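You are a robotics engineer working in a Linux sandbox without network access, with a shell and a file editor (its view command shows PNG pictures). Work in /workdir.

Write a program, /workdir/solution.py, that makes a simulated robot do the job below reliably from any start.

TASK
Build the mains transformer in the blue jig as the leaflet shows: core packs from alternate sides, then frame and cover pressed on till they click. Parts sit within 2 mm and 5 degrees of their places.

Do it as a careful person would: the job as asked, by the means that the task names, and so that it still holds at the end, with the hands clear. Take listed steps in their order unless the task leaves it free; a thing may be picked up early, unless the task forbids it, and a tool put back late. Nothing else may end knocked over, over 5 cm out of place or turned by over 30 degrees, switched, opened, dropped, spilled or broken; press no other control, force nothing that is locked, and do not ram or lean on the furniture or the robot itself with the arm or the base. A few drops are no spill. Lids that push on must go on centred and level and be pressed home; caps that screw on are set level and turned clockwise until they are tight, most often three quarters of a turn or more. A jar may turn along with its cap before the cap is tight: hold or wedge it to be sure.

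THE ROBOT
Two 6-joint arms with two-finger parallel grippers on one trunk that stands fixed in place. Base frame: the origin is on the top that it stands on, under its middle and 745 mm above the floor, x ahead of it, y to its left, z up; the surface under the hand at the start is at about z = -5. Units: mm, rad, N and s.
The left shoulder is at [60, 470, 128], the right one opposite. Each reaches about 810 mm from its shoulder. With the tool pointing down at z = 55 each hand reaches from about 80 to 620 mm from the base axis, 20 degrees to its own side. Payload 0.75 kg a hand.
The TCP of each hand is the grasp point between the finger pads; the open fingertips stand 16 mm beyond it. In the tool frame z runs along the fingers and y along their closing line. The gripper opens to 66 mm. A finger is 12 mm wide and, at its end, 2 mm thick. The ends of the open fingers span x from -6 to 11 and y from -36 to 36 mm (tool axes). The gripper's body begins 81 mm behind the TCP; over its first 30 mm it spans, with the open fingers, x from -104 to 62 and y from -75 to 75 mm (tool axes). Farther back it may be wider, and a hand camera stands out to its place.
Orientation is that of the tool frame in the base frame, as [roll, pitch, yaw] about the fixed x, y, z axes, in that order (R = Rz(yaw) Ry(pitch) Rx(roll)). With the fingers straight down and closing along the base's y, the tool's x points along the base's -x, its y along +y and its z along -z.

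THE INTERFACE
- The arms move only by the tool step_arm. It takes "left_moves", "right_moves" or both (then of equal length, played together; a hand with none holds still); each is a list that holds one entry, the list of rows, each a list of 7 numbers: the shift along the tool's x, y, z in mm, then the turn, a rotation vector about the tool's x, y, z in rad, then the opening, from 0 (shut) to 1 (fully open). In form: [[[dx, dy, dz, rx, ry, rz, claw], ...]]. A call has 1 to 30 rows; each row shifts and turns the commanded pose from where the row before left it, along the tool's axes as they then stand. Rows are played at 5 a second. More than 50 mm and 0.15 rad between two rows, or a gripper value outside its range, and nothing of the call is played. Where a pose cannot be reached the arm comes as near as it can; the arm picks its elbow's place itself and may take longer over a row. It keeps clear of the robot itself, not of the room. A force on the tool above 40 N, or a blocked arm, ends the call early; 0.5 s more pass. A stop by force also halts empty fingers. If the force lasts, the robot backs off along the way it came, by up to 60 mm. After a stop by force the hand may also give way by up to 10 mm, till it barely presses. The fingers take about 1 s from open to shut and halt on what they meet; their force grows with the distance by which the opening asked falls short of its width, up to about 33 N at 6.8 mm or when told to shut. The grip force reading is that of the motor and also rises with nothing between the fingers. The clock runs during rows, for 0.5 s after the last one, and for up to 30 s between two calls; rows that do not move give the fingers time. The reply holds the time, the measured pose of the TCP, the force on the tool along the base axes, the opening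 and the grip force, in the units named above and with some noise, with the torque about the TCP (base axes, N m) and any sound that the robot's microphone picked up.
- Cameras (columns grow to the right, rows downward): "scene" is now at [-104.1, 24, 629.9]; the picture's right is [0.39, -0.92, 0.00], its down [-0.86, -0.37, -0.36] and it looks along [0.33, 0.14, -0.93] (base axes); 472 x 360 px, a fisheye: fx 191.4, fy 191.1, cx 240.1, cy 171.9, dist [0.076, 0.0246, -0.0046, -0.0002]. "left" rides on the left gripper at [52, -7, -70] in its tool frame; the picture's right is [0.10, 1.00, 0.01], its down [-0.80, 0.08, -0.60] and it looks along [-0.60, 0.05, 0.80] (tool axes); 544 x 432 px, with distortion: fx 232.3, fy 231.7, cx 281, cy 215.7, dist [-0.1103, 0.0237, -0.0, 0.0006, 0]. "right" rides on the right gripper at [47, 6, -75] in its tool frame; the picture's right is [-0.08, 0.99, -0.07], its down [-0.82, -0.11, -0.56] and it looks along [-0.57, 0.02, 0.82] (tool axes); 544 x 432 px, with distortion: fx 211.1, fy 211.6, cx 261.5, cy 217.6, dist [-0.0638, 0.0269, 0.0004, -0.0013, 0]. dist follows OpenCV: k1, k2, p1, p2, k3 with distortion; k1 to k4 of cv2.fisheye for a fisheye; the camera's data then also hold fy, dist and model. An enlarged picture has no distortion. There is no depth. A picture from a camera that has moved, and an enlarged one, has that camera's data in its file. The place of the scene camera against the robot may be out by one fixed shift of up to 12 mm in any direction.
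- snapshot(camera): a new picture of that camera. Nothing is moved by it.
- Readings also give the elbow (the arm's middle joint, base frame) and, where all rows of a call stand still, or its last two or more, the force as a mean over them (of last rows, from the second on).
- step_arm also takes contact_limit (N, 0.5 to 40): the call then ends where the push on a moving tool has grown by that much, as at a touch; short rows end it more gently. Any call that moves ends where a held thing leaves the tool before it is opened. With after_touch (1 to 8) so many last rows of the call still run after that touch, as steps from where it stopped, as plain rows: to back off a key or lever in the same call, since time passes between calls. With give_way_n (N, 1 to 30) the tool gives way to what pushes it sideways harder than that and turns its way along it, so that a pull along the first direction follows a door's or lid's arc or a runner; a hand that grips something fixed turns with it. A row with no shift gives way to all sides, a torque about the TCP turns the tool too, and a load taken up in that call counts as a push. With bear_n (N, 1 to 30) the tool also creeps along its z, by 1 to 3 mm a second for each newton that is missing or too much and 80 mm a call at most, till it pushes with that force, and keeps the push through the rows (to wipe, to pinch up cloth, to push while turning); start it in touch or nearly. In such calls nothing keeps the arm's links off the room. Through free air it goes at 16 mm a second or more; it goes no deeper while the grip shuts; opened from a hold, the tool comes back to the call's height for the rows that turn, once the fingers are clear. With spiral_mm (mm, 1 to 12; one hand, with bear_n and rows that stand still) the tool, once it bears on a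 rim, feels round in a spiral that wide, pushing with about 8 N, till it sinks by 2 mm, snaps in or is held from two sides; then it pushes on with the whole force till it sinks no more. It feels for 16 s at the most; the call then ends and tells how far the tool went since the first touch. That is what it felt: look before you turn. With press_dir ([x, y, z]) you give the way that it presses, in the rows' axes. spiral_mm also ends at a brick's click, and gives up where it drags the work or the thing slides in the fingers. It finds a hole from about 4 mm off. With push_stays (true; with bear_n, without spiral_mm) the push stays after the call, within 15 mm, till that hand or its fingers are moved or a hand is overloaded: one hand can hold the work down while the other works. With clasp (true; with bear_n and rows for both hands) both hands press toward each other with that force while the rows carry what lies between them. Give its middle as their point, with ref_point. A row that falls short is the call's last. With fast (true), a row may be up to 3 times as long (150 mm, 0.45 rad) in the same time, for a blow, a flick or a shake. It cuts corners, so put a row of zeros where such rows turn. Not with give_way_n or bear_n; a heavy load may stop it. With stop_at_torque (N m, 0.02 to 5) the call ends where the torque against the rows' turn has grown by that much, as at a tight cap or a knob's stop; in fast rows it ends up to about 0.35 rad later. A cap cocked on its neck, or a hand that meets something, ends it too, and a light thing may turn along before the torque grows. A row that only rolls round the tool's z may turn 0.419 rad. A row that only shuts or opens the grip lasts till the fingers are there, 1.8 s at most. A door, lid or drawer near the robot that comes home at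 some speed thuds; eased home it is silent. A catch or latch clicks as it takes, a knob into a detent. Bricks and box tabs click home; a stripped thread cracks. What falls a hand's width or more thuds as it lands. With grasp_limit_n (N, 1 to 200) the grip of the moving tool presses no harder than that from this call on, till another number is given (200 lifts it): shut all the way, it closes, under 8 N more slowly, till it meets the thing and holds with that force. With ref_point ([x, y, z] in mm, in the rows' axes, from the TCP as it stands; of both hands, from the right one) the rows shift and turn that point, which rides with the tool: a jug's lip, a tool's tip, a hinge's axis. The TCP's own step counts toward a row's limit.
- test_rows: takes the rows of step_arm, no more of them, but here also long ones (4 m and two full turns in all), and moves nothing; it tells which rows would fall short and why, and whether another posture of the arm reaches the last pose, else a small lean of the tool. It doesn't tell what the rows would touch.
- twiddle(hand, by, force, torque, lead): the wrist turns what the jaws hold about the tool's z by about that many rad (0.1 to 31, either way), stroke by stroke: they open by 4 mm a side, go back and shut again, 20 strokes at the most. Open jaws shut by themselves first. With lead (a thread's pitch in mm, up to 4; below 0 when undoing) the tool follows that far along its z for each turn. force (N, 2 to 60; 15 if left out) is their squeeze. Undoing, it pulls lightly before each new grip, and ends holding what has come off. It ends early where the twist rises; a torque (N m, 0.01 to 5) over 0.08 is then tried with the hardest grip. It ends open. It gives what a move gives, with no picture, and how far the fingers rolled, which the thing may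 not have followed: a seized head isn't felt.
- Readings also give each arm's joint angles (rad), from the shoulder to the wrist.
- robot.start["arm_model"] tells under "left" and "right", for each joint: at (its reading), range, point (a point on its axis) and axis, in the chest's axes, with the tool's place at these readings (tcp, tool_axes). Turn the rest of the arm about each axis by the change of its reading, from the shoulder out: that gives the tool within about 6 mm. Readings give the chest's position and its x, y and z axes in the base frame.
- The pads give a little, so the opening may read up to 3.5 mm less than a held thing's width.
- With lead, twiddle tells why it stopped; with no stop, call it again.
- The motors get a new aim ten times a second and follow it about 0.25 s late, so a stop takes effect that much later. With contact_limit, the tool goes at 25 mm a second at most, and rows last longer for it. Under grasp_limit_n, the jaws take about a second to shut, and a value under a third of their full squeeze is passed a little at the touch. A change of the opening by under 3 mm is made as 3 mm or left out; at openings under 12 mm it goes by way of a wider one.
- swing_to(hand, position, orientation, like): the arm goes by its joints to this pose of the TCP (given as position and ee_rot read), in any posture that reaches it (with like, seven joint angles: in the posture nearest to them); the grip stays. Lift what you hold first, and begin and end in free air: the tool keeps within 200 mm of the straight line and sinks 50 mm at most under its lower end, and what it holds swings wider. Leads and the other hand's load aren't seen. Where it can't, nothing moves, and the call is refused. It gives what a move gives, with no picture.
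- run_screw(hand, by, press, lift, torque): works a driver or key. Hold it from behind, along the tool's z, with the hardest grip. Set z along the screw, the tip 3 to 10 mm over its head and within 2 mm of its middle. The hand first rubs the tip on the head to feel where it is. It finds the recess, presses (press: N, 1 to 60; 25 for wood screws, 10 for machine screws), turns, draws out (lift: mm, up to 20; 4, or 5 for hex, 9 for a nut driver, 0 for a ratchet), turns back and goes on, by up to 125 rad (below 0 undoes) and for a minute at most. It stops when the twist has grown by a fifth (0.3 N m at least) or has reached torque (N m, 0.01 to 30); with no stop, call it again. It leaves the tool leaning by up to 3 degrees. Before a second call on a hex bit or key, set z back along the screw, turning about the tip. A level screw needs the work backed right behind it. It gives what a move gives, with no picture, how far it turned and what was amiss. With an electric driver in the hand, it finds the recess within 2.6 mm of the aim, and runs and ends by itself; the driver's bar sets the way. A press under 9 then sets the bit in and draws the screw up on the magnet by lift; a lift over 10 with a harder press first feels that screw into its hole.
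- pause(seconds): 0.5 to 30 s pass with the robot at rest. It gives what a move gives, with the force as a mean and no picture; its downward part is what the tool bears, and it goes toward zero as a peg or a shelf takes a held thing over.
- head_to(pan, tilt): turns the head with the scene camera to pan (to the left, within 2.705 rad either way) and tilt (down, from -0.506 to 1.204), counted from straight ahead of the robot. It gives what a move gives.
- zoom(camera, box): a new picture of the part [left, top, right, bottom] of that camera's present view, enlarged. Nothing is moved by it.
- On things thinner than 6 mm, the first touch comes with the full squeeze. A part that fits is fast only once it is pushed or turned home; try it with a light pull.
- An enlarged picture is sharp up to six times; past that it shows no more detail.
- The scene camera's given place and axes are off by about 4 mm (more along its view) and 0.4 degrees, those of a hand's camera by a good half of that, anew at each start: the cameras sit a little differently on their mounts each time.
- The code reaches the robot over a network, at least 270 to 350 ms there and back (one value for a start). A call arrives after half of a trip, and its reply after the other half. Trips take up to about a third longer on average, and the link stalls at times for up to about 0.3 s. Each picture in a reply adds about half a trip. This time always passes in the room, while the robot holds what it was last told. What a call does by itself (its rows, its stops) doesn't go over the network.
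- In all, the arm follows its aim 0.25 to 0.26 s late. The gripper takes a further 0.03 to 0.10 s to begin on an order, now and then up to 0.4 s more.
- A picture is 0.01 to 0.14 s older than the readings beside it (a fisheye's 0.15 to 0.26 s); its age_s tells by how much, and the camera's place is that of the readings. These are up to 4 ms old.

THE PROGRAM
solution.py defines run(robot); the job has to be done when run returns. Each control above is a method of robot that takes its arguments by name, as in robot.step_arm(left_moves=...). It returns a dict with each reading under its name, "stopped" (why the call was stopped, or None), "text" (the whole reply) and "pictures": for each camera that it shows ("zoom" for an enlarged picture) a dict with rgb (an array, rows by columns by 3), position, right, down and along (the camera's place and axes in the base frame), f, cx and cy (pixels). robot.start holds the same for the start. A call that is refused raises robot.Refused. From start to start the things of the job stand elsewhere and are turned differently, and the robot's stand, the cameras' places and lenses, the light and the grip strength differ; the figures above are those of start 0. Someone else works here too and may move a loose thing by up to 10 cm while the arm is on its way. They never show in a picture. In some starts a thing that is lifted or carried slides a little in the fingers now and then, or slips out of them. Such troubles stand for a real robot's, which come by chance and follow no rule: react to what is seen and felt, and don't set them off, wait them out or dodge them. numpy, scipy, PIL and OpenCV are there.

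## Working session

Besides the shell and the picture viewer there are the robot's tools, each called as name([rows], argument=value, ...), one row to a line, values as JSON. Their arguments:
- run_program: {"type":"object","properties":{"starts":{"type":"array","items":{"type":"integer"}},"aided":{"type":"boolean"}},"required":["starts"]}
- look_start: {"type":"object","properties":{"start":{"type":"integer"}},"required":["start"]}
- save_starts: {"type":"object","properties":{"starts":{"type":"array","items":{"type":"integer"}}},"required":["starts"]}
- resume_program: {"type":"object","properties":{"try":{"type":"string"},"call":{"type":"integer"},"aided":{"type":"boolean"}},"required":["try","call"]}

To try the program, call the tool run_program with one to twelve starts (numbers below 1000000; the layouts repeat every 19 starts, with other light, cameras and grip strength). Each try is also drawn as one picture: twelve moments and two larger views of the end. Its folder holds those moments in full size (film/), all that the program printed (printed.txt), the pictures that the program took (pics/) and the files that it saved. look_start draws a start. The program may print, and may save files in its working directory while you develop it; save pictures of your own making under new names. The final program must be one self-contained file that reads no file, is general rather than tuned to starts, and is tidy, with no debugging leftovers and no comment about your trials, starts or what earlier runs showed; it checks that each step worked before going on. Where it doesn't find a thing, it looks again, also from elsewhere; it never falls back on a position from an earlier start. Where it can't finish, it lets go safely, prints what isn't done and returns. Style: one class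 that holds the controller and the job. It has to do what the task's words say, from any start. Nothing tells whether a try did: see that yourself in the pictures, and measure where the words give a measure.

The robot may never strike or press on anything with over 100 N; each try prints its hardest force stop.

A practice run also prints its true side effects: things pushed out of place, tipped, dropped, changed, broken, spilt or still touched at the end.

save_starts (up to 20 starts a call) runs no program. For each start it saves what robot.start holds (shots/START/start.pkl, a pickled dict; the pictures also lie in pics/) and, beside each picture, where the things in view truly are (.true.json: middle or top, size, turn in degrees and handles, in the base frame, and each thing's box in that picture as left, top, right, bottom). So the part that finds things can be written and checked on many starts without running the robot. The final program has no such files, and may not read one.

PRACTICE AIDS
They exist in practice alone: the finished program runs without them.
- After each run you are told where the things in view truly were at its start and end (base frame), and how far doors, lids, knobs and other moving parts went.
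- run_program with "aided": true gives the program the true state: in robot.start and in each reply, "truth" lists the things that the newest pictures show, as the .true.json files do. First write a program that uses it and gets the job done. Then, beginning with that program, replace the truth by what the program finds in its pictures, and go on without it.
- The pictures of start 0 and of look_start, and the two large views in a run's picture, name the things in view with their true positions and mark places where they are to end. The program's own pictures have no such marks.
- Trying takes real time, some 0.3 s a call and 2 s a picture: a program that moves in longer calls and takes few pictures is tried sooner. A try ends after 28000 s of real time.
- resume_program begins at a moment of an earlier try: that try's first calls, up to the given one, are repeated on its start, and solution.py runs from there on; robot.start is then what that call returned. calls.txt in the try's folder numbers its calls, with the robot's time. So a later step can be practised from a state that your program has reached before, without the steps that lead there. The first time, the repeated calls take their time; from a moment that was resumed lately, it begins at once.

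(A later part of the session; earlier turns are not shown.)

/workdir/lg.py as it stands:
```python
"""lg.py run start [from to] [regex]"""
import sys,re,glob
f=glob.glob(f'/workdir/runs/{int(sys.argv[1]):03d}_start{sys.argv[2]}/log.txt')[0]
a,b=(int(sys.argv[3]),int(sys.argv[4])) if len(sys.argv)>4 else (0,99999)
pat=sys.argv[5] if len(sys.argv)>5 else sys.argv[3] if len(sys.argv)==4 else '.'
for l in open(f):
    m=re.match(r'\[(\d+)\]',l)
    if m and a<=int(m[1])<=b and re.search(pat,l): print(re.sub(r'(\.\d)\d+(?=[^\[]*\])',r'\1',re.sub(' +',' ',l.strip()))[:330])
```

```bash
cd /workdir && python lg.py 046 136 0 2400 'SKIP|STRAY|plan|closed|MISHAP|found|berth|TRUE' | cut -c1-210 | sed -n 18,100p
```

```text
[78] found I pack 0.826 [ 33.0 -210.6 10.2] 40.932 [-0. -0. 1.]
[78] found I pack 0.816 [ 131.9 -237.4 10.2] 41.656 [-0. -0. 1.]
[78] found I pack 0.790 [ 88.9 -282.4 10.2] 31.274 [0. 0. 1.]
[78] found I pack 0.727 [ 76.9 -173.4 10.2] 42.489 [-0. 0. 1.]
[81] found short rest 0.797 [ 83.2 -224.6 -0.7] 131.152 [0. 0. 1.]
[81] plan 0.200 left [218.3 233.4 -7.3] [-0. -1. -0.] 34 None
[94] closed 26.400 27.280 31.900 [-0.0 -0.2 0.3]
[125] TRUE ma 185,24,45 y60 t0
[125] plan 0.000 left [447.7 163.2 6.1] [-1. 0. -0.] 96 None
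[136] closed 55.400 56.192 31.900 [-0.3 -0.1 0.3]
[183] TRUE ma 186,25,45 y60 t0 | e- 183,20,29 y60 t0
[183] plan 0.595 right [ 33.0 -210.6 6.1] [-1. 0. -0.] 49 None
[196] closed 55.200 56.224 31.400 [-0.6 0.4 0.5]
[217] STRAY deck 61.637 1.060
[217] STRAY at [216.5 76.9 -2.9]
[217] plan 0.202 left [376.9 204.5 5.7 ] [-1. 0. -0.] 66 None
[235] closed 55.400 56.254 31.600 [0.0 0.3 0.5]
[301] TRUE ma 185,24,45 y60 t0 | e- 182,20,29 y60 t0 | e- 188,28,37 y-120 t0
[301] plan 0.200 right [ 131.9 -237.4 6.1] [-1. 0. -0.] 61 None
[313] closed 55.200 56.236 32.200 [0.8 0.5 1.3]
[357] TRUE ma 185,24,45 y60 t0 | e- 182,20,29 y60 t0 | e- 188,28,37 y-120 t0 | st 176,8,37 y60 t0
[364] plan 5.136 left [172.4 9.3 32.5] [ 1. -0. -0.] 50 [ 75. 105. -7.3]
[383] found I pack 0.951 [216.9 78.5 26.2] 120.053 [ 0. -0. 1.]
[383] plan 7.031 left [216.9 78.5 22.0] [-0. -0.9 -0.3 ] 57 [ 75. 105. -7.3]
[402] found I pack 0.913 [215.7 78.9 30.7] 117.348 [-0.0 0.0 1. ]
[402] plan 2.759 left [215.5 78.6 26.5] [ 0.9 -0. -0.2 ] 45 [321.5 42.8 -6.5]
[417] closed 55.200 56.200 32.800 [ 0.8 -0.1 0.5]
[420] berth 2.529 [321.5 42.8 -2.3] [0. 0. 1.]
[428] plan 3.817 left [184.5 29.5 31.8] [ 1. -0. -0.] 49 [111.5 182.8 -6.5]
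[443] closed 55.400 56.200 32.000 [ 0.3 0.3 -0.6]
[447] berth 2.348 [111.5 182.8 -2.3] [0. 0. 1.]
[464] found I pack 0.816 [318.8 42.3 16.5] -84.966 [0.1 0.3 0.9]
[464] plan 4.103 left [320.5 42.0 12.7] [-0. -1. 0.1] 46 [355. 105. -7.3]
[482] found I pack 0.721 [325.7 40.6 21.0] 94.007 [0. 0.5 0.8]
[482] plan 4.189 left [323.3 40.4 17.6] [ 0. 0.9 -0.2 ] 51 [283.8 -62.6 -6.0]
[495] closed 0.000 9.367 23.500 [-0.8 0.4 0.1 ]
[495] MISHAP the fingers did not close on the I pack
[497] plan 4.500 left [323.0 39.7 4.1] [ 0. 0.9 -0.3] 38 [283.8 -62.6 -6.0]
[510] closed 8.200 9.367 32.500 [ 0.4 0.5 -0.1 ]
[511] MISHAP stopped in row 7 (left hand): the held thing left the tool; the commanded pose is now the measured one
[517] found I pack 0.962 [323.0 41.6 -2.9 ] 92.685 [0. 0. 1.]
[527] found I pack 0.751 [330.9 48.9 18.1] -83.166 [0.2 0.2 0.9]
[527] plan 3.406 left [332.1 48.1 14.2] [-0.9 0. 0.2 ] 43 [283.8 -62.6 -6.0]
[546] closed 66.000 56.202 1.500 [ 1.6 2.2 -7.0]
[546] MISHAP the fingers did not close on the I pack
[547] plan 0.599 right [ 88.9 -282.4 6.1] [-1. 0. -0.] 49 None
[562] closed 55.200 56.205 32.100 [0.1 0.0 0.0]
[665] TRUE ma 185,24,45 y59 t0 | st 194,40,29 y59 t0 | e- 183,20,29 y59 t0 | st 176,8,37 y59 t0
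[665] plan 0.735 left [111.7 181.7 -6.5] [-1. 0. -0.] 66 None
[679] closed 55.400 56.210 32.000 [-0.3 0.1 -0.0]
[729] TRUE ma 185,24,45 y60 t0 | st 194,40,29 y59 t0 | e- 183,20,29 y59 t0 | e- 188,28,37 y-120 t0 | st 175,7,37 y60 t0
[729] plan 0.200 right [ 76.9 -173.4 6.1] [-1. 0. -0.] 47 None
[743] closed 55.200 56.214 31.300 [-0.0 0.4 -0.6 ]
[777] MISHAP the I pack would not go home
[810] MISHAP the I pack would not go home
[812] berth 2.698 [283.8 -62.6 -1.9] [0. 0. 1.]
[824] plan 0.117 right [284.3 -63.4 -5.4] [-1. 0. -0.] 52 None
[835] closed 55.200 56.213 32.100 [-0.2 -0.5 0.3]
[869] MISHAP the I pack would not go home
[909] MISHAP the I pack would not go home
[911] berth 2.487 [283.8 -62.6 -1.9] [0. 0. 1.]
[927] plan 0.116 right [287.5 -61.1 -5.3] [-1. 0. -0.] 52 None
[946] closed 55.200 56.218 31.600 [-0.1 -0.6 -0.0]
[994] TRUE ma 185,25,45 y59 t0 | st 194,41,29 y59 t0 | e- 183,20,29 y60 t0 | st 175,8,37 y59 t0 | e- 188,28,37 y-121 t0 | st 166,-9,29 y45 t90
[1001] plan 0.833 left [433.1 273.5 6.1] [-0.9 0. 0.2 ] 30 None
[1016] closed 55.400 56.211 31.600 [-0.8 -0.4 0.7]
[1066] TRUE ma 186,24,45 y59 t0 | e- 183,20,45 y59 t0 | st 194,41,29 y60 t0 | e- 183,20,29 y60 t0 | st 175,8,37 y59 t0 | e- 188,28,37 y-121 t0 | st 166,-9,29 y45 t90
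[1066] plan 1.857 left [322.8 40.9 -8.9] [-1. 0. -0.] 24 None
[1070] plan 2.657 left [322.1 41.1 -4.8] [-0.9 0. -0.3] 23 None
[1074] plan 6.929 left [323.4 39.7 -7.7] [ 0. 0.9 -0.2 ] 67 [283.8 -62.6 -6.0]
[1078] plan 2.741 left [321.8 40.4 -6.2] [-0.9 0. -0.3] 23 None
[1089] closed 55.200 56.220 31.500 [-0.4 0.4 -0.4]
[1118] TRUE ma 186,24,45 y59 t0 | st 196,42,45 y-121 t0 | e- 183,20,45 y59 t0 | st 194,41,29 y60 t0 | e- 183,20,29 y60 t0 | st 175,8,37 y59 t0 | e- 188,28,37 y-121 t0 | st 166,-9,29 y45 t90
[1130] plan 1.461 left [499.5 219.8 5.5 ] [-0.9 0. 0.3] 15 None
[1146] closed 55.400 56.236 31.700 [-0.0 -0.4 -0.2]
[1193] TRUE ma 186,24,45 y60 t0 | e- 188,29,54 y-121 t0 | st 196,42,45 y-121 t0 | e- 183,20,45 y59 t0 | st 194,41,29 y60 t0 | e- 183,20,29 y60 t0 | st 175,8,37 y59 t0 | e- 188,28,37 y-121 t0 | st 166,-9,29 y45 
[1193] plan 10.994 left [321.6 38.8 -9.9] [-1. 0. 0.1] 37 [283.8 -62.6 -6.0]
[1243] found I pack 0.780 [175.6 4.5 56.3] 57.760 [-0.0 -0.1 0.9]
[1243] plan 6.003 right [175.9 3.9 52.2] [-0.8 0. -0.5] 44 [286.3 4.3 -5.5]
[1307] found I pack 0.870 [ 34.8 -69.6 17.6] -163.095 [-0.0 0.5 0.8]
[1307] plan 7.033 left [ 35.7 -71.8 14.2] [-0. -0.8 0.5] 21 [286.3 4.3 -5.5]
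[1368] found I pack 0.652 [157.9 3.4 53.0] -126.019 [-0.1 0.8 0.5]
[1368] plan 5.633 right [160.9 1.8 50.6] [-0. -0.8 0.4] 55 [286.3 4.3 -5.5]
```

```bash
cd /workdir && ls && wc -l src/* && cat src/h_job.py
```

```text
dev
ed.py
exp.py
lg.py
make.py
mont.py
old
pics
resume.txt
runs
shots
show.py
solution.py
src
start0
sumr.py
zm.py
   102 src/a_geom.py
   321 src/b_shapes.py
   211 src/c_vision.py
    78 src/d_arm.py
   211 src/e_search.py
   337 src/f_motion.py
   362 src/g_look.py
   707 src/h_job.py
  2329 total
    # ---- choosing a grasp

    def grips(self, shape):
        """Costs and tool poses, in the part's frame, of the ways to hold it in the jig."""
        for (yaw, dear), (x, z, off), pitch in itertools.product(*GRIPS[shape.name], PITCHES):
            yield dear + off, tips_at(flat(x * self.scale, 0, z * self.scale, yaw * DEG), pitch)

    def any_grips(self, shape):
        """The same for all the ways in which a part can be carried."""
        for k, side, (rank, z), pitch in itertools.product(
                range(4), (0, -1, 1), enumerate(HEIGHTS[shape.name]), np.arange(-31, 32) * 0.1):
            aside = side * OFF_CENTRE[shape.name][k % 2]
            if aside or not side:
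                spot = turn(z=k * 90 * DEG) @ shift(aside * self.scale, 0, z * self.scale)
                unusual = all((k * 90 - yaw) % 180 for yaw, _ in GRIPS[shape.name][0])
                yield 0.7 * unusual + 0.8 * abs(side) + 0.3 * rank, tips_at(spot, pitch)

    def width(self, shape, grip):
        return WIDTHS[shape.name][np.abs(grip[:2, 1]).argmax()] * self.scale

    def site(self, step):
        """A part's place on the jig; the later parts follow the coil's play in its pocket.

        An I pack, which is free to the sides, goes halfway between the coil and the jig there.
        """
        place = frame(step.pose[:3, :3], step.pose[:3, 3] * self.scale)
        if step.shape is COIL:
            return place
        coil = self.built[0].pose
        x, y = np.clip(apply(coil, (0, 0, 45))[:2], -0.7, 0.7)
        return flat(x, y / 2 if step.shape is I_PACK else y, 0, yaw_of(coil)) @ place

    def entry(self, step):
        return self.site(step) @ frame(at=np.multiply(ENTRY[step.shape.name], self.scale))

    def arrival(self, step):
        return self.entry(step) @ shift(*ARRIVAL[step.shape.name])

    def strain(self, *tools):
        """How awkward these tool poses are; infinite if one of them cannot be taken."""
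        room, lean = np.inf, lean_of(tools[0])
        for tool in tools:
            room = min(room, self.room_at(tool)) if lean < MOST_LEAN else 0
            if room < 3:
                return np.inf
        q = self.joints_for(tools[0])
        return (2 * max(0, abs(q[5]) - 2.6) + 2 * max(0, 1.0 - q[2]) + 0.5 * lean + 1.5 * lean ** 2
                + 0.04 * max(0, 20 - room) + 0.1 * max(0, 10 - room))

    def pick_cost(self, part, grip, index=None):
        """How awkward it is to take a part with this grip, which must not catch the core too."""
        pick, width = part.pose @ grip, self.width(part.shape, grip)
        hover, opening = pick @ shift(z=-HOVER), min(FULL_OPENING, width + 14)
        cost = self.strain(pick, hover)
        if cost == np.inf or any(clearance(pack, apply(pick, nipped(round(width)))).min() < 1.1
                                 for pack in self.assembly()[1:] if overlap(part, pack, 30)):
            return np.inf
        spare = min(leeway([self.joints_for(pick)], opening),
                    leeway([self.joints_for(hover)], FULL_OPENING))
        cost += 0.3 * max(0, 8 - spare) if spare > -1 else np.inf
        points = apply(pick, swept(round(width), round(opening)))
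        raised = corners(part)[:, 2].min() > self.table() + REST / 2
        room = min(points[:, 2].min() + 3 - self.table(), *(
            clearance(body, points).min()
            for k, body in enumerate([*self.loose, *self.assembly(), self.jig, *self.fixtures])
            if k != index and not (raised and is_rest(body.shape))))
        return cost + 0.4 * max(0, 5 - room) + 5 * (room < 0.7)

    def each_arm(self):
        """Lets each arm be the working one in turn, for planning; gives the cost of the change."""
        working = self.arm
        for self.arm in self.arms:
            yield 0.2 * (self.arm is not working)
        self.arm = working

    def plans(self, step, parts):
        """The ways to take one of these loose parts straight to its place."""
        poses = [self.jig.pose @ pose(step) for pose in (self.site, self.entry, self.arrival)]
        poses.append(shift(z=25) @ poses[-1])
        turned = [(index, rocked(part, (0, 0, angle))) for index, part in parts
                  for angle in (0, np.pi)[:1 if part.shape is E_PACK else 2]
                  if up_of(part)[2] > 0 and not leans(part)]
        plans = []
        for change in self.each_arm():
            for cost, grip in self.grips(step.shape):
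                cost += change + self.strain(*(pose @ grip for pose in poses))
                plans += [Plan(cost + self.pick_cost(part, grip, k), self.arm, k, part, grip)
                          for k, part in turned if cost < np.inf]
        return cheapest(plans)

    def relays(self, step, parts):
        """The ways to take one of these parts and set it down where it lies better."""
        holds = []
        for change in self.each_arm():
            holds += [Plan(cost + change + self.pick_cost(part, grip, k), self.arm, k, part, grip)
                      for cost, grip in self.any_grips(step.shape) for k, part in parts]
        return self.with_berths(step, cheapest(holds))

    def clear_spots(self, part):
        """Spots on the table that have been seen empty, first those between a part and the jig."""
        near = 0.7 * self.jig.pose[:3, 3] + 0.3 * middle(part)
        return sorted((spot for spot in self.free_spots if all(
            clearance(body, spot + (0, 0, 5)) > 55 for body in self.things() + self.fixtures)),
            key=lambda spot: norm(spot - near))

    def onward(self, step, berth):
        """What it costs to go on with a part from where it has been set down."""
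        if up_of(berth)[2] > 0:
            return min((plan.cost for plan in self.plans(step, [(None, berth)])), default=np.inf)
        righting = [cost + self.pick_cost(berth, grip) + 2 * lean_of(grip) ** 2
                    for _ in self.each_arm() for cost, grip in self.any_grips(step.shape)
                    if abs(lean_of(grip) - 0.8) < 0.05]
        return 3 * tilt_of(berth.pose) + min(12, *righting)

    def berths(self, step, holds, face):
        """Adds to ways of holding a part where to set it down on this face."""
        fitting = sorted((hold for hold in holds if lean_of(face @ hold.grip) < MOST_LEAN),
                         key=lambda hold: hold.cost + 2 * lean_of(face @ hold.grip) ** 2)[:12]
        plans = []
        for spot in self.clear_spots(fitting[0].part)[:16] if fitting else []:
            for yaw in np.arange(0, 360, 45) * DEG:
                berth = set_on(Body(step.shape, turn(z=yaw) @ face, self.scale), spot)
                ways = cheapest([
                    hold._replace(cost=hold.cost + self.pick_cost(berth, hold.grip), berth=berth)
                    for _ in self.each_arm() for hold in fitting if hold.arm is self.arm])
                plans += cheapest(way._replace(cost=way.cost + 2 + self.onward(step, berth))
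                                  for way in ways[:1])
            if len(plans) > 8:
                break
        return plans

    def with_berths(self, step, holds):
        return cheapest(plan for face in FACES for plan in self.berths(step, holds, face))

    # ---- taking a part

    def inspect(self, index):
        """Measures a loose part and its neighbours from above; False if it isn't there."""
        tilt = 0.003 + 0.08 * leans(self.loose[index])
        self.forget(PART_SLOTS, (7, 7, 6, tilt, tilt, 0.04))
        near = [k for k, b in enumerate(self.loose)
                if k != index and overlap(b, self.loose[index], 25) and not is_rest(b.shape)]
        part = self.locate(self.loose[index], PART_SLOTS, [self.loose[k] for k in near])
        if (part is None or corners(part)[:, 2].min() < self.table() - 8
                or any(collides(part, other) for other in self.assembly())):
            return False
        self.loose[index] = part
        for k in near:
            other = self.loose[k]
            found = self.match(self.view, other, spread(5, 2.5, 0.005, 0.04))
            if found.support > 0.7:
                self.loose[k] = found.body
        self.loose[index] = self.which_way(part, spread(1.5, 1, tilt, 0.01))
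        return True

    def which_way(self, part, doubt):
        """Tells a part's pose from others in which it looks much the same."""
        swapped = ends_swapped(self.view, part, self.in_the_way(part))
        part = upended(part) if swapped else part
        poses = [part, rocked(part, part.pose[:3, :3] @ LOOKALIKE[part.shape.name] * DEG)]
        if swapped is None and not is_pack(part.shape):
            poses.append(upended(part))
        as_is, *rivals = (self.match(self.view, body, doubt) for body in poses)
        best = max(rivals, key=lambda found: found.support)
        return best.body if best.support > as_is.support + 0.05 else part

    def grasp(self, index, grip):
        """Takes a part that has just been measured from above; False if it has gone.

        Edges of the jig and the core can pass for an I pack, so one must be seen well there.
        A grasp that fails is not tried again in the same way.
        """
        part = self.loose[index]
        width = self.width(part.shape, grip)
        clear = TIP[2] + 6 - apply(inv(part.pose @ grip), corners(part))[:, 2].min()
        self.arm.refused.append(self.joints_for(part.pose @ grip))
        self.set_claw(width + 14)
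        self.glide(part.pose @ grip @ shift(z=-clear - 2), 6.0)
        deceptive = part.shape is I_PACK and overlap(part, self.jig)
        part = self.locate(part, PART_SLOTS, least=0.8 if deceptive else 0.55)
        if part is None:
            return False
        self.loose[index], pick = part, part.pose @ grip
        self.settle(pick @ shift(z=-clear), 1.5, 3.0)
        self.glide(pick, 2.5)
        around = self.settle(pick, 1.0, 0.8) < 3
        relative = inv(self.tool()) @ part.pose
        if around:
            self.set_claw(0)
        DBG.say('closed', self.opening(), width, self.reading[self.arm.hand + '_grip_force'], self.miss(pick)[:3])  # dbg
        if not around or abs(self.opening() + 1 - width) > 4:
            raise RuntimeError(f"the fingers did not close on the {part.shape.name}")
        del self.loose[index], self.arm.refused[-1]
        self.grip = grip
        self.held = placed(part, nudged(inv(grip), gap(inv(grip), relative) * (1, 0, 1, 0, 1, 0)))
        if part.shape is E_PACK and overlap(part, self.assembly()[0]):
            self.glide(part.pose @ shift(-33 * self.scale, 0, 2) @ grip)
        self.rise(18)
        return True

    def holding(self):
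        return self.held and abs(self.opening() + 1 - self.width(self.held.shape, self.grip)) < 5

    def check_held(self, play=0.2):
        """Measures how the part sits in the fingers, where it may have slid down or turned."""
        self.steady()
        self.held = self.held._replace(scale=self.scale)
        part, tool = self.in_hand(), self.tool()
        if not self.holding():
            raise RuntimeError(f"the {part.shape.name} slipped out of the fingers")
        view, others = self.hand_view(corners(part), 12), self.in_the_way(part)
        shown, whole = (len(outline(view, part, hiding)[0]) for hiding in (others, others[:1]))
        covered, axes, fits = shown < max(0.7 * whole, 40), np.eye(7), []
        axes[:6, :6] = np.kron(np.eye(2), tool[:3, :3])
        for aside, pitch in ((play, 0.025), (4, 0.18)):
            doubt = np.diag(np.square([aside, play / 2, aside, 0.01, pitch, 0.01, 0]))
            found = self.match(view, part, axes @ doubt @ axes.T + spread(0, 3, 0, 0), tool[:3, 1])
            fits.append(found._replace(support=found.support - 0.06 * len(fits)))
            if covered or found.support > 0.8:
                break
        found = max(fits, key=lambda found: found.support)
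        grip = inv(found.body.pose) @ tool
        slid = gap(self.grip @ frame(at=TIP), grip @ frame(at=TIP))
        credible = found.support > (0.7 if covered else 0.5) and norm(slid[:3]) < 14
        if credible:
            self.held = placed(part, inv(grip))
        if not covered and (not credible or norm(slid[3:]) > 0.25):
            self.chances = 0
            raise RuntimeError(f"the {part.shape.name} has shifted in the fingers")

    def obstructs(self, part):
        """Whether a loose part lies on the jig or on another part."""
        return overlap(part, self.jig, -5) or any(
            overlap(part, other, -5) and middle(part)[2] > middle(other)[2] + 3
            for other in self.loose if not is_rest(other.shape))

    def fetch(self, step):
        """Tries to get a part for this step into a hand."""
        if not self.parts(step.shape):
            self.look_for(step.shape, self.first_seen.get(step.shape.name, self.jig.pose[:3, 3]))
        parts = self.parts(step.shape)
        if not parts:
            raise LookupError(f"no {step.shape.name} can be found")
        parts = [(index, part) for index, part in parts if self.obstructs(part)] or parts
        parts += [(index, upended(part)) for index, part in parts
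                  if is_pack(part.shape) and up_of(part)[2] < 1]
        plans = self.plans(step, parts) if self.checked < self.faulty else []
        if not plans or plans[0].cost > 4:
            plans = cheapest(plans + self.relays(step, parts))
        if not plans:
            self.distrust(parts[0][0])
            raise RuntimeError(f"no hand can take the {step.shape.name}")
        cost, arm, index, part, grip, berth = plans[0]
        DBG.say('plan', cost, arm.hand, part.pose[:3, 3], grip[:3, 0], len(plans), berth and berth.pose[:3, 3])  # dbg
        self.loose[index] = part
        self.use(arm)
        self.set_claw(FULL_OPENING)
        self.travel(part.pose @ grip @ shift(z=-HOVER))
        before, there = self.pick_cost(part, grip, index), self.inspect(index)
        if there and (self.pick_cost(self.loose[index], grip, index) > before + 1.5
                      or norm(gap(part.pose, self.loose[index].pose)[3:]) > 0.5):
            return
        if there and self.grasp(index, grip):
            self.chances = 0 if berth else 2
            self.check_held(0.8)
        else:
            self.rise(50)
            self.distrust(index)

    def distrust(self, index):
        """Looks anew for a part that doesn't seem to be where it was seen."""
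        self.phantoms.append(self.loose.pop(index))
        self.look_for(self.phantoms[-1].shape, middle(self.phantoms[-1]))

    def release(self):
        """Opens the fingers where the hand stands, without strain in the arm."""
        self.held = None
        self.play([self.joints()])
        self.set_claw(self.opening() + 14)
< truncated lines 307-399 >
... - short, 0))), 0.4, 1,
                          force * ahead - (0, 0, 0.3))
            else:
                self.glide(self.aim(place @ shift(min(8 - short, 0), 0, 0.5)), 2.0)
            gained = short + self.off(place)[0]
            force = 0.0 if gained > (2 if force else 4) else 1.2 * force + 0.2
        return False

    def press(self):
        """Presses down harder and harder until it clicks."""
        q = self.joints()
        for force in np.arange(4, 40, 2.0):
            if self.clicked or self.load() > 33:
                break
            self.play([q] * 2, (0, 0, -force))
            DBG.say('press', force, self.reading[self.arm.hand + '_force'], gap(forward(self.arm.shoulder, q), self.read()) * DBG.U)  # dbg
        self.play([self.joints()] * 2)

    def insert(self, step):
        """Brings the held part from its entry to its place; tells whether it got there."""
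        place = self.site(step)
        if step.shape.name in CLICKING:
            if self.lower(place, 6, 2.5):
                self.press()
            return self.clicked
        if step.shape is E_PACK and not self.thread(step):
            return False
        for _ in range(3):
            arrived = self.slide(place) if is_pack(step.shape) else self.lower(place, 6)
            if arrived:
                self.settle(self.aim(place), 0.7, 1.0, (0, 0, -0.3), 6)
            self.watch()
            DBG.say('seen', self.off(place) * DBG.U)  # dbg
            off = np.abs(self.off(place)[:3]).max()
            if off < 1.2 or not arrived:
                break
        return off < 2.5

    def put(self, step):
        """Puts the held part in its place on the jig."""
        self.clicked, self.chances = False, self.chances - 1
        self.travel(self.aim(self.arrival(step)))
        self.watch()
        self.settle(self.aim(self.entry(step)), 2, 2)
        self.watch()
        self.settle(self.aim(self.entry(step)), 0.5, 1.2)
        self.way_out = self.aim(self.entry(step))
        self.unsure = True
        if not self.insert(step):
            raise RuntimeError(f"the {step.shape.name} would not go home")
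        self.leave_in_jig()

    def leave_in_jig(self):
        self.built.append(moved(self.in_hand(), inv(self.jig.pose)))
        self.way_out, self.clicked = None, False
        self.release()
        self.rise(22)

    # ---- checking the work

    def measure(self, k):
        """Measures where a part sits on the jig; gives how far that is from its place."""
        part = self.assembly()[k]
        view = self.hand_view(corners(part), 14)
        tries = [(spread(1, 0.6, 0.008, 0.03), 0.6)]
        if len(outline(view, part, self.in_the_way(part))[0]) > 50:
            tries.append((spread(5, 2, 0.03, 0.1), 0.75))
        for doubt, least in tries:
            found = self.match(view, part, doubt)
            if found.support > least:
                self.built[k] = moved(found.body, inv(self.jig.pose))
                DBG.say('RESULT', k, part.shape.name, gap(frame(), inv(self.site(STEPS[k])) @ self.built[k].pose) * DBG.U)  # dbg
                return gap(frame(), inv(self.site(STEPS[k])) @ self.built[k].pose)
        return np.full(6, np.inf)

    def sits(self, k, leniency=1):
        return (np.abs(self.measure(k)) < np.multiply(TOLERANCE, leniency)).all()

    def review(self):
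        """Makes sure that the coil still stands in its pocket."""
        poses = self.viewpoints(self.jig.pose[:3, 3], (130,), 20)
        for q in sorted(poses, key=lambda q: norm(q - self.joints()))[:13:6]:
            self.travel(q)
            self.watch()
            if self.sits(0, 1.5):
                return
        if poses:
            raise LookupError("the coil no longer stands in its pocket")

    def pinch(self, spot, opening=0.0):
        """Closes the fingers on the core at a spot of the jig, which squares what they meet.

        Gives the width that they felt.
        """
        plans = []
        for change in self.each_arm():
            for yaw, pitch in itertools.product((0, np.pi), PITCHES):
                grip = tips_at(spot @ turn(z=yaw), pitch)
                cost = self.strain(self.jig.pose @ grip, shift(z=40) @ self.jig.pose @ grip)
                turning = norm(self.joints_for(self.jig.pose @ grip) - self.joints())
                plans.append(Plan(cost + change + 0.02 * turning, self.arm, None, None, grip))
        if not cheapest(plans):
            return 0.0
        plan = cheapest(plans)[0]
        self.use(plan.arm)
        self.set_claw(FULL_OPENING)
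        above = max(corners(part)[:, 2].max() for part in self.built[1:]) - spot[2, 3]
        self.travel(shift(z=above + 20) @ self.jig.pose @ plan.grip)
        self.watch()
        self.settle(shift(z=above + 7) @ self.jig.pose @ plan.grip, 1.5, 3)
        self.settle(self.jig.pose @ plan.grip, 0.7, 1.2)
        if norm(self.miss(self.jig.pose @ plan.grip)[:3]) < 3.5:
            self.set_claw(opening)
        DBG.say('pinched', self.opening() / self.scale, self.miss(self.jig.pose @ plan.grip)[:3])  # dbg
        width = (self.opening() + 1) / self.scale
        self.release()
        self.rise(above + 20)
        self.watch()
        return width

    def close_layer(self, k, tight=True):
        """Pushes the I pack of this step up to its E pack; tells whether both were felt.

        Packs that are squeezed tight may spring apart, so a hair's gap is better.
        """
        spot = self.site(STEPS[k]) @ flat(18.3 * self.scale, 0, 2.5, np.pi / 2)
        return abs(self.pinch(spot, 0 if tight else 45 * self.scale + 0.8) - 45) < 1.5 and tight

    def square(self, k):
        """Squares the layer that this I pack completes; tells whether it sits well."""
        felt = False
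        for left in range(4, -1, -1):
            self.measure(0)
            e_off, i_off = self.measure(k - 1), self.measure(k)
            seen = np.inf not in (e_off[0], i_off[0])
            if left and (min(e_off[0], i_off[0]) < -0.8 if seen else not felt):
                felt = self.close_layer(k, tight=not seen)
                if not (felt or seen):
                    break
            elif left and 1.0 < abs(i_off[1]) < np.inf:
                self.pinch(self.site(STEPS[k]) @ shift(4.5 * self.scale, 0, 2.5))
            else:
                break
        return (np.abs([e_off, i_off]) < TOLERANCE).all() if seen else felt

    def low_viewpoints(self, pack):
        """The ways for an arm to look nearly level at the outer side of a pack of the core."""
        plans = []
        for change in self.each_arm():
            for aside, out, up, pitch in itertools.product(
                    (0, -0.3, 0.3), (55, 80, 105, 130), (15, 30), (0.3, 0.5, 0.7)):
                grip = tips_at(turn(z=aside) @ shift(-out, 0, up), -pitch)
                eye, tool = apply(grip, self.arm.mount[:3, 3]), pack.pose @ grip
                q = self.joints_for(tool)
                if eye[2] < -0.38 * eye[0] and min(self.room([q])[0], leeway([q], FULL_OPENING)) > 9:
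                    cost = self.strain(tool) + change + abs(aside) + 0.005 * out
                    plans.append(Plan(cost, self.arm, None, pack, grip))
        return cheapest(plans)

    def examine_core(self):
        """Looks from both ends whether an I pack has sprung out of a lower layer."""
        covered = range(2, len(self.built) - 2, 2)
        for slots in filter(None, (covered[::2], covered[1::2])):
            for plan in self.low_viewpoints(self.assembly()[slots[0]])[:1]:
                self.use(plan.arm)
                self.set_claw(FULL_OPENING)
                self.travel(plan.part.pose @ plan.grip)
                self.locate(self.jig, JIG_SLOTS)
                core = self.assembly()
                view = self.hand_view(np.concatenate([corners(part) for part in core[1:]]), 14)
                DBG.view('core %s %s' % (list(slots), [int(100 * slot_contrast(view, core[k])) for k in slots]), view, core, [self.jig], plan.cost)  # dbg
                self.faulty = min([self.faulty] + [
                    k for k in slots if slot_contrast(view, core[k]) > 0.22])

    def take_back(self):
        """Counts the uppermost part of the work as a loose one again."""
        self.loose.append(moved(self.built.pop(), self.jig.pose))
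        self.checked = len(self.built)

    def check(self, step):
        """Looks whether the part that has just been put sits as it should."""
        k = len(self.built) - 1
        self.watch()
        if step.shape is I_PACK:
            good = self.square(k)
        else:
            if step.shape is not COVER and k:
                self.measure(0)
            good = self.sits(k, 2 if step.shape is E_PACK else 1)
        DBG.truth('', self.jig.pose[:3, 3])  # dbg
        if not good and step.shape.name in CLICKING:
            print(f"The {step.shape.name} has clicked, but was not seen in its place.")
        elif not good:
            self.take_back()
            raise RuntimeError(f"the {step.shape.name} does not sit in its place")
        elif step.shape is I_PACK:
            self.examine_core()

    # ---- after a mishap

    def free_hand(self):
        """Gets the hand clear of the work after a mishap."""
        if self.held and self.clicked:
            self.leave_in_jig()
        way_out, self.way_out = self.way_out, None
        if self.held and not self.holding():
            self.lost, self.held = self.in_hand(), None
        if not (self.held or self.arm.claw):
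            self.set_claw(self.opening() + 14)
        elif self.held and way_out is not None:
            self.glide(way_out)
        if leeway([self.joints()], self.opening()) < 3:
            self.play([self.joints_for(shift(z=35) @ self.tool() @ shift(z=-10))])
        elif self.tool()[2, 3] < self.table() + 150:
            self.rise(45 if self.arm.adrift or not self.held else 25)
        if self.arm.adrift:
            self.reset_command()

    def recover(self):
        """Looks anew at a part that has been dropped, and at what it may have fallen on."""
        self.free_hand()
        if self.lost:
            spot = np.r_[middle(self.lost)[:2], self.table()]
            self.loose = [part for part in self.loose
                          if part.shape is not self.lost.shape or norm(middle(part) - spot) > 60]
            self.look_for(self.lost.shape, spot, LEANING)
        self.lost, self.troubled = None, False

    def stand_down(self):
        """Sets down what is still held, on a clear spot if it can, and parks the arm."""
        failures = (RuntimeError, LookupError, self.robot.Refused)
        with contextlib.suppress(*failures):
            self.free_hand()
            if self.held:
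                self.lay_aside(STEPS[self.checked])
        with contextlib.suppress(*failures):
            if self.held:
                self.set_down(set_on(self.in_hand(), (*middle(self.in_hand())[:2], self.table())))
            self.park()

    # ---- the job

    def fold_arms(self):
        for self.arm in self.arms:
            q = self.joints()
            self.play(self.along([q, np.r_[q[0], PARKED[1:5], q[5]], PARKED], 27))
            self.reset_command()

    def calibrate(self):
        """Calibrates both arms on the jig, which also shows the scene camera's error."""
        sights = 0
        for arm in self.arms:
            self.use(arm)
            sights += self.calibrate_arm()
        if not sights:
            raise RuntimeError("no hand camera has seen the jig")
        error = self.jig.pose[:3, 3] - self.scene_jig
        self.scene_fix = shift(*error[:2])
        self.fixtures[-1] = moved(self.fixtures[-1], frame(at=error))
        DBG.checkpoint(self, 'calibrated')  # dbg

    def prepare(self):
        """Looks the work over after a mishap, and clears the way down to a faulty layer."""
        if self.unsure and self.built:
            self.review()
            if self.checked == LAST_PACK + 1:
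                for k in range(LAST_PACK, 0, -2):
                    if not (self.close_layer(k) or self.close_layer(k)):
                        self.faulty = k
                        break
                self.examine_core()
        self.unsure = False
        if self.checked > self.faulty and not any(
                self.obstructs(part) for _, part in self.parts(STEPS[self.checked].shape)):
            print(f"Step {self.faulty + 1} has come undone, so step {self.checked} is taken back.")
            self.take_back()
        if self.checked == self.faulty:
            self.faulty, self.lost = np.inf, self.loose.pop()
            self.recover()

    def advance(self):
        """Works on the leaflet's next step; False if that is not done yet."""
        DBG.checkpoint(self, STEPS[self.checked].shape.name)  # dbg
        if len(self.built) == self.checked and not self.held:
            self.prepare()
            self.fetch(STEPS[self.checked])
        step = STEPS[self.checked]
        if self.held and self.chances:
            DBG.checkpoint(self, 'held')  # dbg
            self.put(step)
        elif self.held:
            self.lay_aside(step)
        if len(self.built) == self.checked:
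            return False
        self.check(step)
        self.checked, self.unsure = self.checked + 1, False
        return True

    def persist(self, attempt, tries=4):
        """Repeats an attempt until it is through, and sorts things out after each mishap."""
        for _ in range(tries):
            try:
                if self.troubled:
                    self.recover()
                if attempt() is not False:
                    return
            except (RuntimeError, self.robot.Refused) as mishap:
                print(f"Mishap in step {self.checked + 1}: {mishap}.")
                self.troubled = True
                DBG.say('MISHAP', mishap); DBG.checkpoint(self, 'mishap')  # dbg
        raise LookupError("too many tries have failed")

    def build(self):
        try:
            for stage in (self.fold_arms, self.find_jig, self.find_leaflet, self.calibrate,
                          self.find_parts):
                if DBG.restore(self): break  # dbg
                self.persist(stage)
            for done in itertools.count():
                if self.checked == len(STEPS):
                    break
                if done > 3 * len(STEPS):
                    raise LookupError("the core keeps coming apart")
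                self.persist(self.advance, 30)
            DBG.checkpoint(self, 'done')  # dbg
            self.persist(self.park)
            print("The transformer is built; the frame and the cover have clicked.")
        except LookupError as reason:
            self.stand_down()
            undone = ", ".join(step.shape.name for step in STEPS[self.checked:])
            print(f"Stopped, as {reason}.  Not done: {undone or 'parking the arms'}.")


def run(robot):
    robot = DBG.wrap(robot, globals())  # dbg
    TransformerBuilder(robot).build()
```

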